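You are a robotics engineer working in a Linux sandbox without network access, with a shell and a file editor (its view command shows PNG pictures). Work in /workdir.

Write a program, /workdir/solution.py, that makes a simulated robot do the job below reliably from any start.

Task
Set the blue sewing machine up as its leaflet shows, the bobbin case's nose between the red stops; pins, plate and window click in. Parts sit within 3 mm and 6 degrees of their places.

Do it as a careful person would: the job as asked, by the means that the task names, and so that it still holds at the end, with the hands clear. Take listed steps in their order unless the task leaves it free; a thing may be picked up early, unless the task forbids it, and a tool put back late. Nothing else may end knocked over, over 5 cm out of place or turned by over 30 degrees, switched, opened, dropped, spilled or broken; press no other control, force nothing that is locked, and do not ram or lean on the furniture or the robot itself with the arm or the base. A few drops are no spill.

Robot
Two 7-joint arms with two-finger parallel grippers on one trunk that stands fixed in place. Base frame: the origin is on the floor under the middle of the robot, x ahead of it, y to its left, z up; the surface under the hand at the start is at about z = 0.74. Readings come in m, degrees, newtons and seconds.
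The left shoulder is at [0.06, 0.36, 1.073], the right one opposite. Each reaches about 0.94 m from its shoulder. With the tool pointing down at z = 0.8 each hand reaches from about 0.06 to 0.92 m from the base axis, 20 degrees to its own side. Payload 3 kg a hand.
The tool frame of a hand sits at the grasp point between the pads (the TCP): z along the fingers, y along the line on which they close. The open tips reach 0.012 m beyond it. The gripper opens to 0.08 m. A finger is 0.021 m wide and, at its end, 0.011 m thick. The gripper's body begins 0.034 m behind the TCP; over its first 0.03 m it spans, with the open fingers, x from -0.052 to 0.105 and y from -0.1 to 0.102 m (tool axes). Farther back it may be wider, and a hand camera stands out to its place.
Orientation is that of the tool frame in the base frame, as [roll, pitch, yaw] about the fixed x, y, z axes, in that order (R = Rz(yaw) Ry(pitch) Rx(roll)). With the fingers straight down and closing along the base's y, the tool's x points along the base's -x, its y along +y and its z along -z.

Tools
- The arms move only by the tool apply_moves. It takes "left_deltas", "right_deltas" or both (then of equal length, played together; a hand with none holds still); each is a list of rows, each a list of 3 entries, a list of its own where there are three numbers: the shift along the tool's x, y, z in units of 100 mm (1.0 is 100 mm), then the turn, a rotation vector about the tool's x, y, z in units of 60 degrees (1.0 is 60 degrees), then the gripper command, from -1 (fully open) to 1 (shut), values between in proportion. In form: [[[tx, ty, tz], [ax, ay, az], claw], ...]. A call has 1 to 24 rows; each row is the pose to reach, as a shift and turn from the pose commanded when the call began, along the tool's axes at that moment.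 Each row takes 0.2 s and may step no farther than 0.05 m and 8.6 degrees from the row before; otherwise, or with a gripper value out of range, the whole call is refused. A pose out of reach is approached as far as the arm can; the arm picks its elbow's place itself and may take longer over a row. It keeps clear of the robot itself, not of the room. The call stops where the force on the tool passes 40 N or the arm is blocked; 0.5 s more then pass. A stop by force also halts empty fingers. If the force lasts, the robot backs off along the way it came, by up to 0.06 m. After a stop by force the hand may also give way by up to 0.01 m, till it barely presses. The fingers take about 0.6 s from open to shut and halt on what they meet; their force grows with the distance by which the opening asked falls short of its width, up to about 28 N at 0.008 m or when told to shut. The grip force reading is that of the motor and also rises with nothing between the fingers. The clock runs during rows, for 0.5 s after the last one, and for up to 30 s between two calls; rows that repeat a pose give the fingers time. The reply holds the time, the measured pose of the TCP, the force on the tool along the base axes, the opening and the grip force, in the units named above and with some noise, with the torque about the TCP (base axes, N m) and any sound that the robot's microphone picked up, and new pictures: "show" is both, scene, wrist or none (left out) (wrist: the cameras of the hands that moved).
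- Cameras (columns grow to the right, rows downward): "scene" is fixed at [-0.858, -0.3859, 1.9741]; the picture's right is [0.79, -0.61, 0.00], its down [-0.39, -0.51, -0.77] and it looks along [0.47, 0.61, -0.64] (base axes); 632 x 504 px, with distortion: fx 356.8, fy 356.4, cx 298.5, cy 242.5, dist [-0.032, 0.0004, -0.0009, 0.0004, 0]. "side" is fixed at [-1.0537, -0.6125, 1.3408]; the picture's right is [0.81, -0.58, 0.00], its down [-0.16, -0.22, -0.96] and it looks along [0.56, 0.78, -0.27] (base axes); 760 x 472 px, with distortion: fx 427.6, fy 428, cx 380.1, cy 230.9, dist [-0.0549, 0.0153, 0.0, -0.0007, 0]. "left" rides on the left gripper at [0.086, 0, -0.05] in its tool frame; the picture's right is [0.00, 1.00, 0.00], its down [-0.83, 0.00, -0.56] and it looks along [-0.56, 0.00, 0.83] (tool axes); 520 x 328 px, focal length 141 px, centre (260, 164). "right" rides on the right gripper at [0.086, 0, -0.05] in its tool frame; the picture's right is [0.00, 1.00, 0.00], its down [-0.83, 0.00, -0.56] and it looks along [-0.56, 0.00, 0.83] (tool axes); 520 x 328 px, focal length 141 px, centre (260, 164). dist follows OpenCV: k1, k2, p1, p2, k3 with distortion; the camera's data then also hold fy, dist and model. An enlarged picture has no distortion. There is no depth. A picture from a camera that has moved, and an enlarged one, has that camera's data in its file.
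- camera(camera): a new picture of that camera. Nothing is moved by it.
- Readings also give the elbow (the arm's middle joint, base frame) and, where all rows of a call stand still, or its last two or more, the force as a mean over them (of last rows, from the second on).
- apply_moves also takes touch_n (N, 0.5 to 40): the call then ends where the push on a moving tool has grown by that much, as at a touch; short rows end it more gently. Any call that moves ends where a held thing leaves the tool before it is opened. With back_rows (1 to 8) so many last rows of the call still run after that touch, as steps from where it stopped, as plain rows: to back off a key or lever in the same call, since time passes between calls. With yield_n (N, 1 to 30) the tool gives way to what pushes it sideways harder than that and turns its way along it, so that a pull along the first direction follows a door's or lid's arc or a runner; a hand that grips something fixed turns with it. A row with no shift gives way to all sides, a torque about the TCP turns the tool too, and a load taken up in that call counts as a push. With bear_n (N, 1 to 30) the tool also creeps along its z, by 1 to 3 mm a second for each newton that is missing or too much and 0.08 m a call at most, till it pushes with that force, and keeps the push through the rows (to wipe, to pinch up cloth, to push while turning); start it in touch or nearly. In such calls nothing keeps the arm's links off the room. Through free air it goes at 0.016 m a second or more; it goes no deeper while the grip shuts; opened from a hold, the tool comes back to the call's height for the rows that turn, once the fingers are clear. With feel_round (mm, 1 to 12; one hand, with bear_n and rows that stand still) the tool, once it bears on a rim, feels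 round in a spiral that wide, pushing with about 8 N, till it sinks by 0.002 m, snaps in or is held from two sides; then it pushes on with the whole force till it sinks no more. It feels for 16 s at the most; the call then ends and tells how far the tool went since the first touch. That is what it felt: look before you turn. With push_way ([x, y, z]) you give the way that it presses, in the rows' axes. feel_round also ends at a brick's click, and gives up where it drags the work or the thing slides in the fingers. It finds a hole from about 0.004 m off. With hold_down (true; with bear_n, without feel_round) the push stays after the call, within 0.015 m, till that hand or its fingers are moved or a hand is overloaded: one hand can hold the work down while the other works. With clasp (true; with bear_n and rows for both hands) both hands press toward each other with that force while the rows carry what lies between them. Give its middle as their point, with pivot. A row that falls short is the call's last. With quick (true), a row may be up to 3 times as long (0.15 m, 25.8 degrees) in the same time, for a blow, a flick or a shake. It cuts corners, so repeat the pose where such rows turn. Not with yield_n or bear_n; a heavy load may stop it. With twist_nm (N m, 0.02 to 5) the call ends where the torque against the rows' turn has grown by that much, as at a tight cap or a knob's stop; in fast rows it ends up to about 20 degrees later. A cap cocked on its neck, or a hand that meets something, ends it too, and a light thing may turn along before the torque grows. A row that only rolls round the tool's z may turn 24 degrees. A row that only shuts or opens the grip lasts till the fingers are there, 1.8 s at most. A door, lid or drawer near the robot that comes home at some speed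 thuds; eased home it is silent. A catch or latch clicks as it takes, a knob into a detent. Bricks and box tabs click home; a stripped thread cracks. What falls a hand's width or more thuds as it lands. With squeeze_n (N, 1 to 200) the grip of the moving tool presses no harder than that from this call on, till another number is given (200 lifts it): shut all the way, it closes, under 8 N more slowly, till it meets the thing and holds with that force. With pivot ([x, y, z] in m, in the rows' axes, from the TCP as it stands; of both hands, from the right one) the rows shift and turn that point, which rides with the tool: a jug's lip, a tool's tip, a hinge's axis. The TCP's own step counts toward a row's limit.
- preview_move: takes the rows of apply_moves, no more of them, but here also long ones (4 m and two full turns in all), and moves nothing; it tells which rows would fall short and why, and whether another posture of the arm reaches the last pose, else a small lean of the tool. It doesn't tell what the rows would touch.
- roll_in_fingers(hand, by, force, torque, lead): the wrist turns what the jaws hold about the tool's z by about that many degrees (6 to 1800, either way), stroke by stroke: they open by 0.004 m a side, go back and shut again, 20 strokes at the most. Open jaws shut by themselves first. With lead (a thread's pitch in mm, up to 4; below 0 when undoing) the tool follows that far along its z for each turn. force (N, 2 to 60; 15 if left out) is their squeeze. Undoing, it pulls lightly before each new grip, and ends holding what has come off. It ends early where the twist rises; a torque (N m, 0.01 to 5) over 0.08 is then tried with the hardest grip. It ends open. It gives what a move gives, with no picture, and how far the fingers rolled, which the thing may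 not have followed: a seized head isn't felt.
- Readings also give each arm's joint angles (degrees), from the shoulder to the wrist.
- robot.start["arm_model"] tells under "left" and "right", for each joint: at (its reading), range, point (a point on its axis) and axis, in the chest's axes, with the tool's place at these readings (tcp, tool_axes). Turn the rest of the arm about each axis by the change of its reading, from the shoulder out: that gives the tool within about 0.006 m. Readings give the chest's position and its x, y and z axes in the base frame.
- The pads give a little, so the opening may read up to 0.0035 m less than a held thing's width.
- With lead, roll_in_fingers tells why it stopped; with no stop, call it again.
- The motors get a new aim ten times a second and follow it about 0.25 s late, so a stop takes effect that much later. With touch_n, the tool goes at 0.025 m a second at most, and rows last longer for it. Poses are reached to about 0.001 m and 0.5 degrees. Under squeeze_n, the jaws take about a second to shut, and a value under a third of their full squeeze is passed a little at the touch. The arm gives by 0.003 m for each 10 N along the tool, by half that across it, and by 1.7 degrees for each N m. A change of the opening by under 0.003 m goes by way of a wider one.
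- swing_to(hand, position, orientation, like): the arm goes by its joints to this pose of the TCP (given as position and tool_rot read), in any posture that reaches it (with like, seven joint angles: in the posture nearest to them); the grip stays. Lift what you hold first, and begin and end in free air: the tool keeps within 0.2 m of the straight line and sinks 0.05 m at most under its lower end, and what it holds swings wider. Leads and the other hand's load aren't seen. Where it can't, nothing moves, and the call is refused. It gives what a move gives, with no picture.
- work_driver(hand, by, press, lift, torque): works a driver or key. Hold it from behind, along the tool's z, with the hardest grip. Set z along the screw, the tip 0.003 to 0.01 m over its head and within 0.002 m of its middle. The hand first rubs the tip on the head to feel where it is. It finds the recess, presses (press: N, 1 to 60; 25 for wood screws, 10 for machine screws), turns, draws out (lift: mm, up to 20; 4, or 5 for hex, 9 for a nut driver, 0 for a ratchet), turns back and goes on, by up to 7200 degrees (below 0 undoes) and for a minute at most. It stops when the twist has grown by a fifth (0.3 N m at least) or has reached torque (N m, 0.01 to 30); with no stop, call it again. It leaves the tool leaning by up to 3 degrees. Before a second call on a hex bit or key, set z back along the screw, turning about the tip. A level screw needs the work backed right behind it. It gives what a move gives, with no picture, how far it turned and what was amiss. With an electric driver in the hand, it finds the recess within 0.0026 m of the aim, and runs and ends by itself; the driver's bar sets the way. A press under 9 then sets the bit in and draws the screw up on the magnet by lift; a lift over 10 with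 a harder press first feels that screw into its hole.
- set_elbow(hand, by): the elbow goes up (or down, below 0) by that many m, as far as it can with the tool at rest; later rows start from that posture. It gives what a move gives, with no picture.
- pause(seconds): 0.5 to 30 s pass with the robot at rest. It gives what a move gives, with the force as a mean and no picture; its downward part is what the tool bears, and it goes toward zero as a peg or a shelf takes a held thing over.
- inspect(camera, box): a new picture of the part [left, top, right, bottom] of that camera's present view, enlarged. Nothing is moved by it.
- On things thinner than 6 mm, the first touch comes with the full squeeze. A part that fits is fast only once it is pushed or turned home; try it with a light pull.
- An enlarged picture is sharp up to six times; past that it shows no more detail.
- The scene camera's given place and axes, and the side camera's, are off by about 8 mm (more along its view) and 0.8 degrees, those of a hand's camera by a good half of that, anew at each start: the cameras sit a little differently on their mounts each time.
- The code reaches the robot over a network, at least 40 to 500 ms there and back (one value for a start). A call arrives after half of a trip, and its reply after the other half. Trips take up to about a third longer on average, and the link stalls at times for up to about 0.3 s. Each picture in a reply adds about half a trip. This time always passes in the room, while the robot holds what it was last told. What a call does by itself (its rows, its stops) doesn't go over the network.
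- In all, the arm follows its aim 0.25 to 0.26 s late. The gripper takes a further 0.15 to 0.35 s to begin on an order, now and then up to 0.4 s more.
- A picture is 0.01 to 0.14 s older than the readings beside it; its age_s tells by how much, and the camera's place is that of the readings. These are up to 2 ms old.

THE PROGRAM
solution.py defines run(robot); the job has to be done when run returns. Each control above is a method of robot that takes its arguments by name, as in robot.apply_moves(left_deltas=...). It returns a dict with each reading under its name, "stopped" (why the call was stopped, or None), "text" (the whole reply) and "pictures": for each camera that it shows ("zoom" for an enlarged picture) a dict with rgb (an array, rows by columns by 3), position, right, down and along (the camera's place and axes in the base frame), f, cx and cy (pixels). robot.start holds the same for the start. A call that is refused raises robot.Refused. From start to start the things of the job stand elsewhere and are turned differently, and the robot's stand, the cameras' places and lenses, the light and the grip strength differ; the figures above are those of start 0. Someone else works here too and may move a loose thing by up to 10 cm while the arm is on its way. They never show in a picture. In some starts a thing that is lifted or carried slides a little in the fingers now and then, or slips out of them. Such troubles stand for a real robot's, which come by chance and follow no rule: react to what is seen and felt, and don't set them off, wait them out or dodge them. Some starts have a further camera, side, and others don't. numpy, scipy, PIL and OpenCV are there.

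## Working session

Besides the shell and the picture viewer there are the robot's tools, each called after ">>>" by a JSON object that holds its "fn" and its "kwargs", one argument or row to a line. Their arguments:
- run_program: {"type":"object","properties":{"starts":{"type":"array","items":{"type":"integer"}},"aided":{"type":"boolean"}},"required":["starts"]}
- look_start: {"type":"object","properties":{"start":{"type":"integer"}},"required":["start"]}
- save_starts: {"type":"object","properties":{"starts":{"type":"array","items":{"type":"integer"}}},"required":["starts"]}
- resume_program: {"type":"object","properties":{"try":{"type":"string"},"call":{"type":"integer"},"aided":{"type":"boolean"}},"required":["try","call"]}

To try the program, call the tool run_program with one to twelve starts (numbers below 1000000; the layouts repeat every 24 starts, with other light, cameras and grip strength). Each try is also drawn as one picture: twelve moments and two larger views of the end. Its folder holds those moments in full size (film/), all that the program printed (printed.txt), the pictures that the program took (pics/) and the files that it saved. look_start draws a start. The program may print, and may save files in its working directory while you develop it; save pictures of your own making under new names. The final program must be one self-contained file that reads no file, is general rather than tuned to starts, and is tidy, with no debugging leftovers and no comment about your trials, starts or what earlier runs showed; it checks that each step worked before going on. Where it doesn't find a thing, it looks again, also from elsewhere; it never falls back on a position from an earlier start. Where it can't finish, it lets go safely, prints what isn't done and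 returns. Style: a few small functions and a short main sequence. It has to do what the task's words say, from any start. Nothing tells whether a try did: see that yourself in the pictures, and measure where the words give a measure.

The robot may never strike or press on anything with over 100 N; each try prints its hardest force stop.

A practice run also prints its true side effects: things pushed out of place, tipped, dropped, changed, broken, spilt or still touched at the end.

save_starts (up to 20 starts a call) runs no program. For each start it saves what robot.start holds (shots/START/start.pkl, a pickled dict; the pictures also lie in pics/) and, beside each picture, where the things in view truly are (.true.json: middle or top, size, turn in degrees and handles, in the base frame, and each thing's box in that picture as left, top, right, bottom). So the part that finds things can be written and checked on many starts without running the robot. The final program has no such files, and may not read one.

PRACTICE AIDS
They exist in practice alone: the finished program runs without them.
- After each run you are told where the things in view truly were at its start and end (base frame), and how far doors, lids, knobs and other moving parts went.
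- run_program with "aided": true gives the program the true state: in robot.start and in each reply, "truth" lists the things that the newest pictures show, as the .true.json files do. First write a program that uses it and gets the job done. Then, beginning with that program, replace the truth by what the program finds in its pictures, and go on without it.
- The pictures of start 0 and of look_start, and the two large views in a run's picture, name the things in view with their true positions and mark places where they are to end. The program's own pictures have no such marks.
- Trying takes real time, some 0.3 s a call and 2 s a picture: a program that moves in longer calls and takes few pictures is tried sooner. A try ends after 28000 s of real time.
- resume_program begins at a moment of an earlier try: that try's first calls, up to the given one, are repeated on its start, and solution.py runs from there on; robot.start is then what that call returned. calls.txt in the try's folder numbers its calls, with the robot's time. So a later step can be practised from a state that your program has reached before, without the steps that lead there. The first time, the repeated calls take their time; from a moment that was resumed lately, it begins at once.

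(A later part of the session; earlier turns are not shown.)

```bash
cd /workdir && cat src/d_arm.py src/e_find.py
```

```text
# ---------------------------------------------------------------- an arm

BODY_POINTS = skin(BODY)
REACH = 719     # from the shoulder to the wrist
RESTING_JOINTS = np.array([0, 0, 0, 115, 0, 65, 0])


class Arm:
    def __init__(self, robot, side, things):
        self.robot, self.side, self.things = robot, side, things
        self.sign = 1 if side == "left" else -1
        self.shoulder = 1000 * np.add(robot.start["arm_model"][side]["point"][0], robot.start["chest position"])
        self.focal, self.mount = robot.start["pictures"][side]["f"], np.zeros(6)
        self.held, self.grip = None, None           # the thing in the fingers and its pose in the tool's axes
        self.other, self.clicks = None, 0
        self.note(robot.start)
        self.opening = 80

    def call(self, control, **arguments):
        try:
            return getattr(self.robot, control)(**arguments)
        except self.robot.Refused as refusal:
            raise Trouble(f"{control} was refused: {refusal}") from refusal

    def note(self, reply):
        roll, pitch, yaw = reply[self.side + "_tool_rot"]
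        self.pose = frame(1000 * np.array(reply[self.side + "_position"]), yaw, pitch, roll)
        self.width, self.joints = 1000 * reply[self.side + "_gripper_width"], reply[self.side + "_joint angles"]
        self.torque = np.array(reply[self.side + "_wrist_torque"])
        if self.held:
            self.held.pose = self.pose @ self.grip

    def rows(self, poses):
        rows, spin, claw = [], np.zeros(3), float(np.clip(1 - self.opening / 40, -1, 1))
        for step in inv(self.pose) @ np.array(poses):
            short = turn_vector(step)
            spin = min(short, short - 360 * unit(short), key=lambda way: norm(way - spin))
            rows.append([(step[:3, 3] / 100).tolist(), (spin / 60).tolist(), claw])
        return {self.side + "_deltas": rows}

    def play(self, poses, **options):
        """Runs through the poses. Gives why it stopped, or None."""
        for first in range(0, len(poses), 24):
            reply = self.call("apply_moves", **self.rows(poses[first:first + 24]), show="none", **options)
            self.note(reply)
            self.clicks += reply["text"].count("snap") - reply["text"].count("pop")
            if self.held and "left the tool" in reply["text"]:
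                name, self.held = self.held.name, None
                raise Trouble(f"the {name} slipped out of the fingers")
            if reply["stopped"] or "out of reach" in reply["text"] and norm((self.pose - poses[first:first + 24][-1])[:3, 3]) > 3:
                return reply["stopped"] or "out of reach"

    def split(self, pose):
        """An orientation as the lean of the fingers and a yaw within the range of the last joint."""
        axis = np.cross((0, 0, -1), pose[:3, 2])
        lean = unit(axis) * np.degrees(np.arccos(np.clip(-pose[2, 2], -1, 1)))
        least = azimuth(pose[:3, 3] - self.shoulder) - 180 - 45 * self.sign
        return np.r_[lean, (heading(moved(pose, 0, -lean) @ tool(0)) - least) % 360 + least]

    def between(self, waypoints, step=35, angle=7.5):
        """Poses along straight lines through the waypoints, without the first."""
        poses = []
        for start, end in zip(waypoints, waypoints[1:]):
            a, b = np.r_[start[:3, 3], self.split(start)], np.r_[end[:3, 3], self.split(end)]
            count = int(np.ceil(max(norm((b - a)[:3]) / step, 1.1 * norm((b - a)[3:]) / angle) - 1e-6))
            poses += [moved(tool(x[:3], x[6]), 0, x[3:6]) for x in np.linspace(a, b, count + 1)[1:]]
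        return poses or waypoints[-1:]

    def go(self, *waypoints, step=35, **options):
        poses = self.between([self.pose, *waypoints], step)
        stopped = self.play(poses + poses[-1:], **options)
        if stopped:
            raise Trouble(f"the {self.side} hand was stopped: {stopped}")

    def settle(self, goal, within=0.35, tries=4):
        """Comes to the goal closely: a dying wiggle frees the joints from their friction."""
        for _ in range(tries):
            if norm((self.pose - goal)[:3, 3]) < within:
                return
            sizes = np.linspace(1, 0, 9) * (-1) ** np.arange(9)
            self.play([moved(goal, s * np.array([1.3, 1.3, 0.6]), s * np.full(3, 0.4)) for s in sizes], touch_n=10)

    def touch(self, goal, force, step=1.0):
        """Moves slowly toward the goal. Tells whether it met that force on the way."""
        return self.play(self.between([self.pose, goal], step), touch_n=force) is not None

    def feel_round(self, width, force):
        """Bears down and feels round in a spiral until the held thing sinks."""
        self.play([self.pose] * 3, bear_n=force, feel_round=width, push_way=(-self.pose[2, :3]).tolist())

    def drag(self, shift):
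        """Goes by the shift while bearing down lightly, and lifts off. Gives how far it got."""
        start = self.pose
        poses = self.between([start, moved(start, shift)], max(4, norm(shift) / 20))
        self.play(poses, bear_n=3, touch_n=12, push_way=(-start[2, :3]).tolist())
        self.go(raised(self.pose, 25))
        return (self.pose - start)[:3, 3] * (1, 1, 0)

    def back_off(self):
        """Feels its way out of a tight place: upward, or else by the roomiest way that has not proved blocked."""
        shifts = [(0, 0, 20)] + [(x, y, z) for x, y, z in product((-9, 0, 9), (-9, 0, 9), (0, 6)) if x or y]
        for _ in range(8):
            if (gap := self.clearance(self.pose)) >= 6:
                return
            gaps = {shift: self.clearance(moved(self.pose, shift)) for shift in shifts}
            shift = (0, 0, 20) if gaps.get((0, 0, 20), -99) > gap - 1 else max(gaps, key=gaps.get)
            if self.touch(moved(self.pose, shift), 8, 4):
                shifts.remove(shift)

    def set_opening(self, opening):
        self.opening = opening
        return self.play([self.pose] * 2)

    def wrist(self, pose):
        hub = at(pose, (0, 0, -207))
        back = self.shoulder - hub
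        return hub, hub + 88 * unit(back - pose[:3, 2] * (back @ pose[:3, 2]))

    def spare_reach(self, pose):
        """How far the arm is from being stretched, or from the end of its wrist's joints."""
        wrist = self.wrist(pose)[1] - self.shoulder
        length, level = norm(wrist), norm(wrist[:2])
        if length > REACH:
            return REACH - length
        slope = np.degrees(np.arctan2(-wrist[2], level) + np.arccos((length ** 2 + 47600) / (786 * length))) + 12
        forward = np.degrees(np.arctan2(pose[:2, 2] @ wrist[:2] / level, -pose[2, 2]))
        spin = self.sign * (self.split(pose)[3] - np.degrees(np.arctan2(wrist[1], wrist[0])))
        return min(REACH - length, 3 * (122.5 - slope - forward), 2 * (112 - spin), 2 * (spin + 202))

    def clearance(self, pose, opening=None, ignore=(), load=None):
        """The least distance of hand, forearm and load (a thing and its grip) from everything else."""
        held, grip = load or (self.held, self.grip)
        hub, wrist = self.wrist(pose)
        joints = [hub] + [wrist + d * unit(self.shoulder - wrist + (0, 0, 120)) for d in range(0, 161, 40)]
        points = np.vstack([joints, at(pose, BULGES[:, :3]), at(pose, BODY_POINTS)])
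        radii = np.r_[56, np.full(len(joints) - 1, 68), BULGES[:, 3], np.zeros(len(BODY_POINTS))]
        least = (points[:, 2] - radii).min() - TABLE
        tips = fingers(self.width if opening is None else opening)
        points = np.vstack([points, at(pose, tips)] + ([at(pose @ grip, held.shape.points)] if held else []))
        radii = np.pad(radii, (0, len(points) - len(radii)))
        for thing in self.things:
            if thing.pose is not None and thing is not held and thing not in ignore:
                if thing.distance(pose[:3, 3]) < 330:
                    slender = at(inv(pose) @ thing.pose, thing.shape.slender_points)
                    least = min(least, (thing.distance(points) - radii).min(), distance(BODY, slender).min(initial=99))
        return least

    def way_out(self, pose):
        """Short steps that lead from a tight place into the open."""
        def margin(step):
            return min(self.clearance(step), self.spare_reach(step)) + step[2, 3] / 50

        path = [pose]
        while len(path) < 16 and margin(path[-1]) < 50 + pose[2, 3] / 50:
            length = np.clip(2 * self.clearance(path[-1]), 15, 35)
            shifts = length * unit(np.array(list(product((-1, -0.3, 0, 0.3, 1), (-1, 0, 1), (0, 1)))))
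            step = max((moved(path[-1], shift) for shift in shifts if shift.any()), key=margin)
            path.append(max((moved(step, 0, spin) for spin in [(0, 0, 0), *np.eye(3) * 3, *np.eye(3) * -3]), key=margin))
        return path[1:]

    def routes(self, goal, is_tight):
        """Ways to the goal: straight, or across at some height, nearer to the robot at either end if need be."""
        def exits(pose, way_out, height):
            level = raised(pose, TABLE + height - pose[2, 3])
            yield from ([], [level])
            for back in np.outer((70, 110, 160), unit((self.shoulder - pose[:3, 3]) * (1, 1, 0))):
                yield from ([moved(pose, back), moved(level, back)], [moved(level, back)])
            if way_out:
                yield from (way_out + rest for rest in exits(way_out[-1], [], height))

        ends = [(pose, self.way_out(pose) if is_tight else []) for pose in (self.pose, goal)]
        return sorted(([*start, *end[::-1], goal] for height in (70, 100, 130, 170, 220, 300, 380, 440)
                       for start, end in product(*(exits(*end, height) for end in ends))), key=self.cost)

    def cost(self, route):
        """A route's length. With a load, it counts the more the higher it runs and the nearer to the table's edge."""
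        corners = np.array([pose[:3, 3] for pose in (self.pose, *route)])
        x, _, z = np.linspace(corners[:-1], corners[1:], 7).T
        danger = 0
        if self.held:
            danger = (z - TABLE) / 60 * (1 + (85 / np.maximum(x - self.things[0].pose[0, 3] - TABLE_EDGE, 10)) ** 2)
        return (norm(np.diff(corners, axis=0), axis=1)[:, None] * (1 + danger * np.ones(7))).mean(1).sum() + len(route)

    def clear_routes(self, goal):
        """The routes that keep their distance from everything, the generous ones first."""
        ends, gaps, verdicts = [(pose[:3, 3], self.clearance(pose)) for pose in (self.pose, goal)], {}, {}

        def has_room(pose, most, widening):
            if (key := pose.round(3).tobytes()) not in gaps:
                gaps[key] = self.clearance(pose) if self.spare_reach(pose) > 0 else -99
            return gaps[key] > min([most] + [gap - 2 + widening * norm(pose[:3, 3] - end) for end, gap in ends])

        def is_clear(start, end, margins):
            if (key := (start.tobytes(), end.tobytes(), margins)) not in verdicts:
                poses = self.between([start, end], 20, 12)
                verdicts[key] = all(has_room(pose, *margins) for pose in poses[::-4] + poses)
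            return verdicts[key]

        routes = cache(lambda is_tight: self.routes(goal, is_tight))
        tries = ((20, 0.1), False), ((8, 0), False), ((8, 0), True), ((2.5, 0), False), ((2.5, 0), True)
        for margins, is_tight in tries if ends[1][1] > 0 and self.spare_reach(goal) > 0 else ():
            for route in routes(is_tight):
                if all(is_clear(start, end, margins) for start, end in zip([self.pose] + route, route)):
                    yield route

    def follow(self, route):
        """Goes along the route, the slower the nearer it comes to anything, and by feel where it is very near."""
        poses = [self.pose] + self.between([self.pose, *route])
        gaps = [self.clearance(pose) for pose in poses]
        legs = [(min(gaps[i:i + 2]), poses[i:i + 2]) for i in range(len(poses) - 1)]
        for is_tight, some in groupby(legs, key=lambda leg: leg[0] < 6):
            steps = [pose for gap, leg in some for pose in self.between(leg, max(12, 1.5 * gap))]
            self.go(*steps, **({"touch_n": 15} if is_tight else {}))

    def travel(self, goal, then=(), untwist=True):
        """Goes to the goal by a clear way, if there is one and the arm can go on to the later poses."""
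        route = None
        for route in islice(self.clear_routes(goal), 0, 17, 8):
            rows = self.between([self.pose, *route, *then], 400, 45)
            if "short" not in self.call("preview_move", **self.rows(rows[:24]))["text"]:
                self.follow(route)
                return True
        if route and untwist and self.is_twisted():
            self.park()
            return self.travel(goal, then, False)
        return False

    def reach(self, goal, then=(), untwist=True):
        if not self.travel(goal, then, untwist):
            raise Trouble(f"the {self.side} hand has no clear way to {goal[:3, 3].round()}")

    def is_twisted(self):
        return max(abs(self.joints[2]), abs(self.joints[4])) > 30

    def park(self):
        """Goes to the resting place, where the upper arm stands upright and can be turned back."""
        rest = tool((570, 430 * self.sign, TABLE + 400))
        if norm(self.pose - rest) > 10:
            self.travel(rest, untwist=False) or self.reach(moved(self.pose, (rest - self.pose)[:3, 3]), untwist=False)
        for share in (1, 0.5, 1, 0.25, 0.5, 1):
            if self.is_twisted() or norm(self.pose - rest) > 10:
                like = self.joints + share * (RESTING_JOINTS - self.joints)
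                print("  swing", self.side, share, self.joints) #D
                with suppress(Trouble):
                    self.note(self.call("swing_to", hand=self.side, position=(rest[:3, 3] / 1000).tolist(),
                                        orientation=[180, 0, 180], like=like.tolist()))

    def look(self, point, radius):
        """An enlarged picture of what lies within radius of the point."""
        x, y, depth = at(inv(self.pose @ CAMERA), point) - self.mount[:3]
        scale = self.focal / max(depth, 20)
        middle, half = (260, 164) + scale * np.array([x, y]), max(scale * radius, 20)
        half = np.minimum(np.array([520 / 328, 1]) * half, (260, 164))
        middle = np.clip(middle, half, (520, 328) - half)
        window = [int(round(v)) for v in (*middle - half, *middle + half)]
        return View(self.call("inspect", camera=self.side, box=window)["pictures"]["zoom"], self.pose, self.mount)


def viewpoint(point, away, yaw, tilt, lean):
    """The hand's pose from which its camera sees the point that far away and lean degrees off its axis."""
    pose = tool((0, 0, 0), yaw, tilt)
    return moved(pose, point - at(pose @ CAMERA @ frame(roll=-lean), (0, 0, away)))


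# ---------------------------------------------------------------- finding things

PARTS = {"left felt": FELT, "right felt": FELT, "plate": PLATE, "cone": CONE, "attachment": ATTACHMENT,
         "pin block": PIN_BLOCK, "bobbin case": CASE, "window": WINDOW, "wound bobbin": WOUND_BOBBIN,
< truncated lines 269-286 >
...chine's rough pose in a whole picture, or None. The fit allows for the camera's unknown mount."""
    guesses = search(view, MACHINE, frame((700, -200, TABLE)), (200, 250, 0), range(-20, 21, 4), 8, 6)
    fits = [refine([view], MACHINE, guess, (15, 15, 8, 1, 1, 5), reaches=(14, 9, 5, 3)) for guess in guesses]
    if fits:
        best = max(fits, key=lambda fit: agreement(view, MACHINE, fit))
        return refine([view], MACHINE, frame((*best[:2, 3], TABLE), heading(best)), (10, 10, 0, 0, 0, 1), reaches=(6, 4))


def find_machine(arm):
    """Finds the machine, and learns from its holes both its exact pose and the camera's mount."""
    start = arm.pose
    for shift in ((0, 0, 0), (-60, 0, 100), (-60, 100, 100), (-60, -100, 100)):
        with suppress(Trouble):
            arm.go(moved(start, shift))
            arm.mount = np.zeros(6)
            pose = machine_in(View(arm.call("camera", camera=arm.side)["pictures"][arm.side], arm.pose, arm.mount))
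            if pose is not None:
                for thing in arm.things:
                    thing.pose = pose
                arm.other.park()
                return calibrate(arm, MACHINE_HOLES, pose, (52, -20, MACHINE_TOP), 45, HOLE_VIEWS)
    raise Trouble("the machine was not found")


def calibrate(arm, shape, pose, point, radius, viewpoints):
    """Looks at a shape from many sides, to learn both its pose and the camera's mount."""
    target = at(pose, point)
    views = (arm.look(target, radius) for stance in viewpoints if arm.travel(viewpoint(target, *stance)))
    views = list(islice(views, 7))
    for span in (26, 12, 6):
        arm.mount, pose, count = fit_mount(views, shape, pose, span)
    print(arm.side, len(views), arm.mount.round(2), pose[:3, 3].round(2), round(heading(pose), 2)) #D
    if count < 4:
        raise Trouble(f"the {arm.side} camera could not be measured")
    return pose


def viewpoints(arm, point, away):
    """Poses with room from which the camera sees the point, the ones nearly above it first."""
    slants = (-10, -10), (0, -10), (-10, 10), (0, 0), (0, 10), (10, 0), (20, 0), (35, -10)
    for yaws, farther in product(((0, -30, 30), np.multiply((90, 135, 180), -arm.sign)), (1, 1.3, 1.7)):
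        for yaw, (tilt, lean) in product(yaws, slants):
            pose = viewpoint(point, farther * away, azimuth(point - arm.shoulder) / 2 + yaw, tilt, lean)
            if arm.spare_reach(pose) > 0 and arm.clearance(pose) > 15:
                if unhidden(np.array([point + (0, 0, 20)]), (pose @ CAMERA)[:3, 3], arm.things[:1]):
                    yield pose


def overview(arm, point, radius, away=370):
    """A picture of what lies around the point, or None."""
    arm.other.park()
    if any(map(arm.travel, islice(viewpoints(arm, point, away), 6))):
        return arm.look(point, radius)


def levels_at(place, thing, things):
    """The heights of the surfaces on which the thing could lie at that place, or a little above or anywhere below."""
    levels = [other.pose[2, 3] + solid[2] + solid[5] for other in things
              if other is not thing and other.pose is not None and not is_lying(other.pose)
              for solid in other.shape.solids
              if distance([solid], np.r_[at(inv(other.pose), place)[:2], solid[2]]) < 1
              and other.pose[2, 3] + solid[2] - solid[5] < place[2] + 20]
    return [TABLE] + levels


def screens(thing, things):
    """The other things that are apt to hide a part of the thing."""
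    return [other for other in things
            if other.shape in (MACHINE, PIN, PIN_BLOCK, CONE, FELT) and other is not thing and other.pose is not None]


def rest(view, shape, pose, levels, others):
    """Tells the height of a thing by its size in the picture. If one of the levels is near, it rests on that."""
    pose = refine([view], shape, pose, (9, 9, 15, 0, 0, 0), others)
    ray, drop = shape.middle(pose) - view.eye, min(np.subtract(levels, shape.sole(pose)[2]), key=abs)
    return moved(pose, ray / ray[2] * drop) if abs(drop) < 5 else pose


def is_possible(place, thing, things):
    """Whether nothing else stands at that place and, once the tray is known, something bears the thing there."""
    others = [other for other in things if other is not thing and other.pose is not None and other.shape is not UNKNOWN]
    gap = place[2] - max(levels_at(place, thing, others))
    return gap > -2 and (gap < 6 or all(other.shape is not TRAY for other in others)) and all(
        norm((other.middle - place)[:2]) > 12 for other in others if other.shape.radius < 30)


def is_on_machine_edge(shape, pose, machine):
    """Whether what looks like a fallen thing there can only be an edge of the machine."""
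    return is_lying(pose) and distance(MACHINE_EDGES, at(inv(machine.pose), shape.middle(pose))) < 0


def spot(sights, thing, things, levels, postures=(np.eye(4),), least=0.5):
    """Scores and poses, the best first, for the thing at one of the levels in the sights (views and their points)."""
    shape, others, found = thing.shape, screens(thing, things), []
    for (view, point), level, posture in product(sights, levels, postures):
        size, period = (shape.height / 2, 360) if is_lying(posture) else (shape.radius, shape.period or 1)
        step = 1.5 if size < 25 else 2.5
        yaws = np.arange(0, period, np.degrees(2 * step / max(size, 25)))
        for pose in search(view, shape, frame((*point[:2], TABLE + level)) @ posture, (160, 160, 0), yaws, step, 4):
            if is_possible(shape.sole(pose), thing, things) and not is_on_machine_edge(shape, pose, things[0]):
                pose = align(view, shape, pose, others, (1.3 * step, 1, 0.8))
                best = refine([view], shape, pose, (3, 3, 5, 0, 0, 0), others, (1,))
                found.append((rating(view, shape, best, others), pose))
    found.sort(key=lambda item: -item[0])
    print("spot", thing.name, *[f"{s:.2f}{at(inv(things[0].pose), shape.middle(p)).round()}{'L' * int(is_lying(p))}" for s, p in found[:3] if s > 0.4]) #D
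    return [(score, pose) for score, pose in found if score > least]


def survey(arm, tiles):
    """Pictures of the table beside the machine, each with the point in its middle."""
    points = [at(arm.things[0].pose, (x, y, 0)) for x, y in tiles]
    return [(view, point) for point in points if (view := overview(arm, point, 125))]


def find_laid_out(arm, thing, sights):
    """The pose of a thing that is still as it was laid out. If the sights don't show it, adds some from elsewhere."""
    tried = []
    for looker, tiles in ((arm, ()), (arm.other, RIGHT_TILES[:1]), (arm, FAR_TILES), (arm, np.add(LEFT_TILES, (40, 60)))):
        sights += survey(looker, tiles)
        guesses = spot(sights, thing, arm.things, [thing.shape.level])[:4]
        sure = [(score, pose) for score, pose in guesses if score > 0.7]
        if (pose := first_clear(sure or close_looks(arm, thing, guesses, tried))) is not None:
            return pose
    raise Trouble(f"the {thing.name} was not found")


def find_all(arm, parts, sights):
    """Finds the parts, those first that show most clearly, so that no other is taken for them."""
    def clearness(part):
        scores = [score for score, _ in spot(sights, part, arm.things, [part.shape.level])]
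        return max(scores) if scores and part.shape is not BARE_BOBBIN else 0     # The wound bobbin looks like it.

    for part in sorted(parts, key=clearness, reverse=True):
        part.pose = find_laid_out(arm, part, sights)
        arm.things.append(part)
    return parts


def sockets(block):
    """The poses of the pins that stand in the block."""
    return [block.pose @ frame((0, y, 6)) for y in (-27.5, 27.5)]


def find_parts(left, right):
    """Finds the machine and the parts, and learns the cameras' mounts. Gives the things by name."""
    things = left.things
    machine, leaflet, unknown = Thing("machine", MACHINE), Thing("leaflet", LEAFLET), Thing("unknown", UNKNOWN)
    things += [machine, leaflet, unknown]
    machine.pose = leaflet.pose = unknown.pose = find_machine(right)
    sights = survey(left, LEFT_TILES)
    calibrate(left, FELT, find_laid_out(left, Thing("felt", FELT), sights), (0, 0, 4), 30, FELT_VIEWS)
    for view, _ in sights:
        view.remount(left.mount)
    parts = {name: Thing(name, shape) for name, shape in PARTS.items()}
    felt, _, plate = find_all(left, list(parts.values())[:3], sights)
    side = np.sign(at(inv(plate.pose), felt.middle)[1])     # The plate and the felts lie at the two ends of the tray.
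    things.append(Thing("tray", TRAY, plate.pose @ frame(yaw=90 + 90 * side) @ frame((0, -90, -TRAY_LEVEL))))
    find_all(left, list(parts.values())[3:], sights)
    pins = sorted(sockets(parts["pin block"]), key=lambda pose: norm(pose[:3, 3] - left.shoulder))
    things += [Thing(name, PIN, pose) for name, pose in zip(("right pin", "left pin"), pins)]
    things.remove(unknown)
    return {thing.name: thing for thing in things}


def measure(view, thing, things, guess, span, depth, turns=(0,)):
    """The score and pose of the thing in a close view, within span beside the guess and depth above or below it."""
    shape, others, best = thing.shape, screens(thing, things), (0, None)
    yaws = np.arange(-6, 7, 2) if is_lying(guess) else np.array((-6, 0, 6) if shape.period else (0,))
    for reach, some in product({0, depth}, np.array_split(turns, min(len(turns), 2))):
        for pose in search(view, shape, guess, (span, span, reach), np.add.outer(some, yaws).flat, 1, 2, others):
            levels = [shape.sole(guess)[2], TABLE + TRAY_LEVEL] + levels_at(shape.sole(pose), thing, things)
            pose = align(view, shape, rest(view, shape, pose, levels, others) if reach else pose, others)
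            floats = abs(np.subtract(levels, shape.sole(pose)[2])).min() > 1
            score = rating(view, shape, pose, others) - 0.01 * min(abs(pose - guess)[2, 3], 8) - 0.06 * floats
            if score > best[0] and shape.sole(pose)[2] > TABLE - 2 and not is_on_machine_edge(shape, pose, things[0]):
                best = score, pose
    print("  measure", thing.name, *(["9 9 9 9"] if best[1] is None else [(best[1] - guess)[:3, 3], round(heading(inv(guess) @ best[1]), 1)]), round(best[0], 2)) #D
    return best


def look_down(arm, point, radius, away):
    """A picture from above by the nearer hand that gets there, or None."""
    for looker in sorted((arm, arm.other), key=lambda hand: norm(hand.shoulder - point)):
        if view := overview(looker, point, radius, away):
            return view


def look_closely(arm, thing, guess, span, depth=0):
    """The thing's score and pose from a close look near the guess."""
    shape = thing.shape
    view = look_down(arm, shape.middle(guess), max(shape.radius, shape.height / 2) + 25, 200 + shape.height / 2)
    turns = range(0, 360, 180 if shape.height > 20 else 15) if is_lying(guess) else (0,)
    return measure(view, thing, arm.things, guess, span, depth, turns) if view else (0, None)


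def first_clear(sightings, least=CLEAR):
    """The first pose that scores above least, or None."""
    return next((pose for score, pose in sightings if score > least), None)


def close_looks(arm, thing, guesses, tried):
    """Scores and poses from close looks at the guesses, but for those tried before."""
    for _, guess in guesses:
        place = np.r_[thing.shape.middle(guess), 10 * is_lying(guess)]
        if all(norm(place - other) > 8 for other in tried):
            tried.append(place)
            yield look_closely(arm, thing, guess, 10, 14)


def sightings(arm, thing, last):
    """Looks for the thing around its last place, then all over the table and the machine, and at last at faint traces.

    Gives a score and a pose for each close look."""
    tiles = [(*tile, 0) for tile in LEFT_TILES + FAR_TILES + RIGHT_TILES] + MACHINE_TILES
    points, tried, faint = sorted(at(arm.things[0].pose, tiles), key=lambda point: norm(point - last)), [], []
    for point in [(last[0] + shift, last[1], TABLE) for shift in (0, 110, -70)] + points:
        if view := look_down(arm, np.array(point), 120, 370):
            levels = LEVELS if point[2] < TABLE + MACHINE_TOP - 1 else (MACHINE_TOP, MACHINE_TOP + 4)
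            guesses = spot([(view, point)], thing, arm.things, levels, thing.shape.postures, 0.3)[:4]
            faint += guesses
            yield from close_looks(arm, thing, [guess for guess in guesses if guess[0] > 0.5], tried)
    yield from islice(close_looks(arm, thing, sorted(faint, key=lambda guess: -guess[0]), tried), 8)


def find_anywhere(arm, thing, last, least=CLEAR):
    """The pose from the first clear sighting; if there is none, from the best one that scores above least."""
    best = least, None
    for score, pose in sightings(arm, thing, last):
        if score > best[0]:
            best = score, pose
        if score > CLEAR:
            break
    return best[1]


def find_in_block(arm, pin, block):
    """The pin's pose if it stands in its block, or None."""
    if (pose := find_anywhere(arm, block, block.middle)) is not None:
        for other in arm.things:
            if other.shape is PIN and other.pose is not None and block.distance(other.pose[:3, 3]) < 0:
                other.pose = pose @ inv(block.pose) @ other.pose
        block.pose = pose
    places = sorted(sockets(block), key=lambda pose: norm(pose[:3, 3] - arm.other.shoulder))
    return first_clear(look_closely(arm, pin, place, 6) for place in places)


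def find_at_seat(arm, thing):
    """The thing's pose if it is at its seat, or None. The plate may lie there with one end down in the well."""
    tips = (0, -1, 1) if thing.shape is PLATE else (0,)
    guesses = [thing.seat @ frame((0, 3.5 * tip, -1.5 * abs(tip)), roll=10 * tip) for tip in tips]
    return first_clear(sorted((look_closely(arm, thing, guess, 15) for guess in guesses), key=lambda look: -look[0]))


def find_again(arm, thing):
    """Looks for a thing at its seat if it last was there, and otherwise wherever it may have got to."""
    shape, last, thing.pose = thing.shape, thing.pose, None
    was_at_seat = thing.seat is not None and norm((last - thing.seat)[:2, 3]) < 40
    if was_at_seat:
        thing.pose = find_at_seat(arm, thing)
    block = next(other for other in arm.things if other.shape is PIN_BLOCK)
    if thing.pose is None and shape is PIN and block.distance(last[:3, 3]) < 45 and not is_lying(last):
        thing.pose = find_in_block(arm, thing, block)
    if thing.pose is None:
        for felt in (other for other in arm.things if shape is PIN and other.shape is FELT):
            find_again(arm, felt)       # A falling pin is apt to tip a felt over itself.
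        thing.pose = find_anywhere(arm, thing, shape.middle(last), CLEAR if was_at_seat else 0.5)
    if thing.pose is None:
        thing.pose = thing.seat if was_at_seat else last
        if not was_at_seat:
            raise Trouble(f"the {thing.name} was not found")
```

```bash
cd /workdir && sed -n 1,28p src/e_find.py; cat src/g_steps.py src/h_main.py; cat devlog.py d1.py
```

```text
# ---------------------------------------------------------------- finding things

PARTS = {"left felt": FELT, "right felt": FELT, "plate": PLATE, "cone": CONE, "attachment": ATTACHMENT,
         "pin block": PIN_BLOCK, "bobbin case": CASE, "window": WINDOW, "wound bobbin": WOUND_BOBBIN,
         "hook": HOOK, "bare bobbin": BARE_BOBBIN, "spool holder": HOLDER, "spool": SPOOL}
CLEAR = 0.62      # the score of a close look that leaves no doubt
LEVELS = (0, 6, TRAY_LEVEL, BASE_TOP, BED_TOP)      # above the table, where a stray part may lie
# The middles of the pictures that cover the table, in the machine's axes.
LEFT_TILES = [(-75, 230), (95, 230), (95, 490), (-75, 490)]
FAR_TILES = [(-120, 60), (-20, 360), (190, 300), (0, 640)]
RIGHT_TILES = [(170, 90), (-120, -100), (-40, -300), (180, -160)]
MACHINE_TILES = [(-30, -85, BED_TOP), (-20, 80, BED_TOP), (50, -90, MACHINE_TOP), (50, 70, MACHINE_TOP)]
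# Viewpoints as (distance, yaw, tilt, lean).
HOLE_VIEWS = [(250, 0, -10, -15), (220, 50, -10, -25), (250, 80, 10, 0), (160, 20, 25, -30), (135, 10, 0, 12),
              (220, -40, 0, -5), (300, 0, 30, 0), (200, -50, 25, 10), (190, 65, 30, -10), (150, -20, 15, -15)]
FELT_VIEWS = [(330, 0, 20, 0), (260, -40, 0, -5), (280, -75, -10, -25), (170, -20, 0, -20), (300, 0, -20, 0),
              (250, 50, -10, -25), (280, 80, 10, 0), (170, 30, 10, -32), (240, -70, 25, -10), (220, 45, 25, 10),
              (180, -20, 25, -20), (300, 70, 35, 0)]


def machine_in(view):
    """The machine's rough pose in a whole picture, or None. The fit allows for the camera's unknown mount."""
    guesses = search(view, MACHINE, frame((700, -200, TABLE)), (200, 250, 0), range(-20, 21, 4), 8, 6)
    fits = [refine([view], MACHINE, guess, (15, 15, 8, 1, 1, 5), reaches=(14, 9, 5, 3)) for guess in guesses]
    if fits:
        best = max(fits, key=lambda fit: agreement(view, MACHINE, fit))
        return refine([view], MACHINE, frame((*best[:2, 3], TABLE), heading(best)), (10, 10, 0, 0, 0, 1), reaches=(6, 4))

# ---------------------------------------------------------------- the steps

@dataclass
class Step:
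    """How one part is fitted."""
    name: str
    side: str
    seat: tuple           # in the machine's axes
    hold: Hold
    entry: float          # how high above the seat the part must come in
    leave: float          # and where the fingers let it go,
    gap: float            # opening this far a side
    ways: tuple = ()      # the ways to hold it there; if none are given, any that have room
    lean: float = 0       # of the part as it goes in
    shy: float = 0        # how far toward the robot it keeps on the way in
    press: Press = None
    clicks: bool = False
    inside: str = ""      # the part on which it is centred


INTO_WELL, CAMERA_UP = ((0, 27, (0, 0, 0)),), (-35, -27, -45)
ON_FELT = MACHINE_TOP + 4
PIN_BY_TOP = Hold(6, 79, (40, 30), gap=8)
PIN_BY_FOOT = Hold(6, 26, (60,), offsets=((5, 0, 0),))
LYING_PIN = Hold(6, 72, (-90, -82, -75), offsets=((2.7, 0, 0),), edge=-10.5)
PIN_PRESS = Press(94, tilt=10, sway=(1, 1, 0))
PLATE_ENDS = (0, 28, 0), (0, -28, 0)      # one finger in the plate's hole, the other on its short edge
FELT_BY_RIM = Hold(46, 0.3, (0, -5, -10), gap=4)
STEPS = [
    Step("hook", "left", (*WELL, WELL_FLOOR), Hold(42, 4.5, (27,), gap=4), 18, 9.5, 1.5, INTO_WELL,
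         shy=2.5, press=Press(10, 14, drag=(-4, 0))),
    Step("bobbin case", "left", (*WELL, WELL_FLOOR + 4),
         Hold(30, 4.3, (27,), tuple(a + b for a in (0, 180) for b in range(-45, 46, 15)), gap=4, edge=5), 11, 3.2, 2.5, INTO_WELL,
         press=Press(10.6, 8, sway=(2, 2, 12))),
    Step("wound bobbin", "left", (*WELL, WELL_FLOOR + 6.8), Hold(20.4, 3.8, (27,), edge=5), 11, 4.3, 3, INTO_WELL,
         press=Press(11.2), inside="bobbin case"),
    Step("plate", "left", (*WELL, LEDGE), Hold(25, 0.5, (27,), (0, 180), PLATE_ENDS, 4, rise=25), 9, 5.3, 2,
         tuple((0, 27, end) for end in PLATE_ENDS), press=Press(5, 36, sway=(2.5, 0, 0), drag=(0, 3.5)), clicks=True),
    Step("window", "left", (*WELL, LEDGE + 2.5), Hold(22, 3, (27,), (0, 180), edge=5), 6, 2.5, 4, INTO_WELL,
         press=Press(10, tilt=33), clicks=True),
    # The attachment leans forward, or the hand would meet the machine's arm.
    Step("attachment", "left", (*PEGS, BASE_TOP + 1.7), Hold(42.3, 42.6, (0, 10), (90, 270), ((30, 0, 0), (40, 0, 0))),
         14, 6, 12, ((270, 10, (40, 0, 0)), (270, 0, (30, 0, 0))), lean=10, press=Press(51.9)),
    Step("right pin", "right", (*RIGHT_HOLE, MACHINE_TOP - 18), PIN_BY_FOOT, 21, 3, 6, press=PIN_PRESS, clicks=True),
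    Step("left pin", "right", (*LEFT_HOLE, MACHINE_TOP - 18), PIN_BY_FOOT, 21, 3, 6, press=PIN_PRESS, clicks=True),
    Step("left felt", "right", (*LEFT_HOLE, MACHINE_TOP), FELT_BY_RIM, 79, 35, 4),
    Step("right felt", "right", (*RIGHT_HOLE, MACHINE_TOP), FELT_BY_RIM, 79, 35, 4),
    Step("spool", "right", (*RIGHT_HOLE, ON_FELT), Hold(27, 30, CAMERA_UP), 75, 1, 4),
    Step("cone", "right", (*LEFT_HOLE, ON_FELT), Hold(28, 75, CAMERA_UP), 75, 1, 4),
    Step("bare bobbin", "right", (*WINDER, MACHINE_TOP + 2.8), Hold(20.4, 2.4, CAMERA_UP), 19, 1, 4,
         press=Press(12, 10, yaw=60, sway=(1, 1, 0))),
    Step("spool holder", "right", (*RIGHT_HOLE, ON_FELT + 56.5), Hold(16, 3.9, CAMERA_UP), 18.5, 1, 4)]


def ways_in(arm, part, step, seat, hold):
    """The ways in which the arm can hold the part as it goes to its seat."""
    return dict.fromkeys(step.ways, 12) or ways(arm, part, raised(seat, step.leave + 8), hold,
                                                step.entry + 10 - step.leave)


def take_pin(arm, pin, step, seat):
    """The handier hand takes the pin by its top. If that is the other hand, this one takes it over near its foot."""
    _, helper, by_top = handiest(arm.other, pin, PIN_BY_TOP)
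    there = ways_in(arm, pin, step, seat, by_top) if helper is arm else ways(helper, pin, pin.pose, by_top)
    if not pick(helper, pin, by_top, there):
        raise Trouble(f"neither hand can get at the {pin.name}")
    if helper is not arm:
        there = ways_in(arm, pin, step, seat, step.hold)
        hand_over(helper, step.hold, step.hold.grip(*max(there, key=there.get)))


def bring(arm, part, step, seat):
    """Fetches the part and lets it go at its seat."""
    if part.shape is PIN and not is_lying(part.pose):
        take_pin(arm, part, step, seat)
    else:
        hold = LYING_PIN if part.shape is PIN else step.hold
        fetch(arm, part, hold, ways_in(arm, part, step, seat, hold))
    lower(arm, seat @ frame((-step.lean / 10, 0, 0), pitch=-step.lean), step.entry, step.leave, step.shy)
    let_go(arm, seat, step.gap, max(step.entry, part.shape.height) - step.hold.height - step.leave + 12)


def is_at(part, seat, within):
    """Whether the part is that near to its seat, and turned like it."""
    period = part.shape.period
    error = (heading(inv(seat) @ part.pose) + period / 2) % period - period / 2 if period else 0
    x, y, z = (part.pose - seat)[:3, 3]
    return max(np.hypot(x, y), abs(z) / 3, abs(error) / 4) < within and part.pose[2, 2] > 0.99


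def finish(arm, part, step, seat, clicks):
    """Makes sure that the part is home, by pressing on it, by a look or both."""
    if step.press and not (step.clicks and arm.clicks > clicks):
        press(arm, part, seat, step.press, clicks + step.clicks)
        part.pose = seat
    if part.shape is CASE:
        face(arm, part, arm.pose)
    if part.shape is CASE or not step.press:
        look_at(arm, part, 5)
        if not is_at(part, seat, 2):
            raise Trouble(f"the {part.name} does not sit right")


# ---------------------------------------------------------------- the main sequence

def set_aside(arm):
    """Sets the held thing down on a free place of the table; a pin is laid down."""
    posture = frame(yaw=heading(arm.held.pose))
    if arm.held.shape is PIN:
        posture = raised(PIN.postures[1], 14) @ frame(yaw=-bearing(arm.grip))
    for place, yaw in product(islice(free_places(arm.things, arm.held, [posture]), 8), (0, 45, -45, 90, -90, 180)):
        place = arm.held.shape.turned(place, yaw)
        hand = place @ inv(arm.grip)
        if arm.clearance(hand) > 2 and arm.travel(raised(hand, 25), [hand]):
            return put_down(arm, place)
    raise Trouble(f"there is no place to set the {arm.held.name} down")


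def withdraw(arm):
    """Empties the hand and parks it."""
    if arm.held and arm.width < 2:
        arm.held = None
    arm.back_off()
    if arm.held:
        set_aside(arm)
    arm.park()


def recover(arm, trouble, *things):
    print(f"Trying again: {trouble}.")
    withdraw(arm)
    withdraw(arm.other)
    for thing in things:
        find_again(arm, thing)


def prepare(action, arm, *things):
    """Does something to the things that makes a later step possible; tries again if it goes wrong."""
    for _ in range(3):
        try:
            return action(arm, *things)
        except Trouble as trouble:
            recover(arm, trouble, *things[::-1])


def carry_out(arm, part, step, seat):
    """Does one step. If something goes wrong, finds the part anew and tries again."""
    clicks, refit, part.seat = arm.clicks, False, seat
    for _ in range(7):
        try:
            if refit or not is_at(part, seat, 4 if step.press else 2):
                refit = False
                bring(arm, part, step, seat)
            refit = True
            return finish(arm, part, step, seat, clicks)
        except Trouble as trouble:
            recover(arm, trouble, part)
    raise Trouble(f"the {part.name} could not be fitted")


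def seat_of(step, parts):
    seat = parts["machine"].pose @ frame(step.seat)
    return moved(seat, (parts[step.inside].pose - seat)[:3, 3] * (1, 1, 0)) if step.inside else seat


def run(robot):
    things, steps = [], list(STEPS)
    arms = {side: Arm(robot, side, things) for side in ("left", "right")}
    arms["left"].other, arms["right"].other = arms["right"], arms["left"]
    try:
        parts = find_parts(arms["left"], arms["right"])
        prepare(clear_well, arms["left"], parts["cone"])
        for step in STEPS:
            if step.name == "right pin":
                prepare(push_out, arms["right"], parts["spool"], parts["cone"])
            carry_out(arms[step.side], parts[step.name], step, seat_of(step, parts))
            steps.remove(step)
    except Trouble as trouble:
        print(f"Stopped: {trouble}. Not fitted: {', '.join(step.name for step in steps)}.")
    for arm in arms.values():
        try:
            withdraw(arm)
        except Trouble as trouble:
            print(f"The {arm.side} hand stays where it is: {trouble}.")
import pickle as _pk, time as _time, builtins as _bi, traceback as _tb
np.set_printoptions(suppress=True, linewidth=170, precision=2)
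_log = open('log.txt', 'w')
def print(*a):
    a = [round(float(x), 2) if isinstance(x, (float, np.floating)) else x for x in a]
    _bi.print(*a, file=_log, flush=True)
    if str(a[0]).startswith(('Stopped', 'The ')): _bi.print(*a)
class Spy:
    "logs every picture with its readings"
    def __init__(s, r, n=0): s.r, s.n, s.start, s.Refused, s.last = r, n, r.start, r.Refused, r.start
    def __getattr__(s, name):
        def call(**kw):
            rep = getattr(s.r, name)(**kw); s.n += 1
            if 'left_position' in rep: s.last = rep
            for k, p in rep.get('pictures', {}).items():
                arm = ARMS.get(kw.get('camera', k))
                extra = dict(mount=arm.mount, things={t.name: t.pose for t in arm.things}, held=arm.held and arm.held.name) if arm else {}
                _pk.dump(dict(p, cam=kw.get('camera', k), rep={a: b for a, b in s.last.items() if a != 'pictures'}, truth=rep.get('truth'), **extra), open(f'p{s.n:04d}.pkl', 'wb'))
                print(f'   [{s.n}] pic')
            note = ' / '.join(l for l in rep['text'].split('\n') if not l.startswith(('clock', 'left_', 'right_', 'chest', 'left joints', 'right joints', 'truth', 'stops so far', 'hardest press')))
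            if name not in ('inspect', 'camera') and note and not (name == 'preview_move' and 'short' not in note): print(f'   [{s.n}] ' + note.replace('the force on the tool changed by as much as was asked', 'touch').split('; the commanded')[0][:200])
            if 'passed its limit' in rep['text'] or 'blocked' in rep['text']:
                for k in ('left', 'right'):
                    if k + '_deltas' in kw: print('   at', 1000 * np.array(rep[k + '_position']), rep[k + '_tool_rot'], 'F', rep[k + '_force'], 'T', rep[k + '_wrist_torque'], 'J', rep[k + '_joint angles'], 'E', rep[k + '_elbow'])
            return rep
        return call
ARMS = {}
_init = Arm.__init__
def _new(self, robot, side, things): _init(self, robot, side, things); ARMS[side] = self
Arm.__init__ = _new
def dump(name):
    left, right = ARMS['left'], ARMS['right']; robot = left.robot
    left.robot = right.robot = None
    _pk.dump((left, right, robot.n), open(f"ck_{name.replace(' ', '')}.pkl", "wb"))
    left.robot = right.robot = robot
    print(f"== {name}: call {robot.n}, clock {robot.last['clock']:.0f}, cpu {_time.process_time():.0f}")
def restore(path, robot):
    left, right, n = _pk.load(open(path, "rb"))
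    robot = Spy(robot, n)
    for arm in left, right: arm.robot = robot; arm.note(robot.start); ARMS[arm.side] = arm
    return left, right, {t.name: t for t in left.things}
import sys as _sys, types as _types
_m = _sys.modules.setdefault('sol', _types.ModuleType('sol'))
for _c in (Arm, Thing, Shape, Hold): _c.__module__ = 'sol'; setattr(_m, _c.__name__, _c)
SHAPES = {k: v for k, v in globals().items() if isinstance(v, Shape)}
Shape.__reduce__ = lambda s: (_shape, ([k for k, v in SHAPES.items() if v is s][0],))
def _shape(k): return SHAPES[k]
_shape.__module__ = 'sol'; _m._shape = _shape
_carry_out, _run = carry_out, run
def carry_out(arm, part, *a):
    dump(part.name); _carry_out(arm, part, *a)
_free = prepare
def prepare(*a):
    dump('push' if a[0] is push_out else 'clear'); _free(*a)
def run(robot):
    _run(Spy(robot)); dump('end')
def resume(robot, run, name, last=None):
    left, right, T = restore(f"/workdir/runs/{run}/ck_{name.replace(' ', '')}.pkl", robot)
    names = [s.name for s in STEPS]
    try:
        if name == 'push': prepare(push_out, right, T['spool'], T['cone']); name = 'right pin'
        for step in STEPS[names.index(name):names.index(last) + 1 if last else None]:
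            carry_out(ARMS[step.side], T[step.name], step, seat_of(step, T))
    except Trouble as trouble: print('Stopped:', trouble)
    withdraw(left); withdraw(right); dump('end')
```

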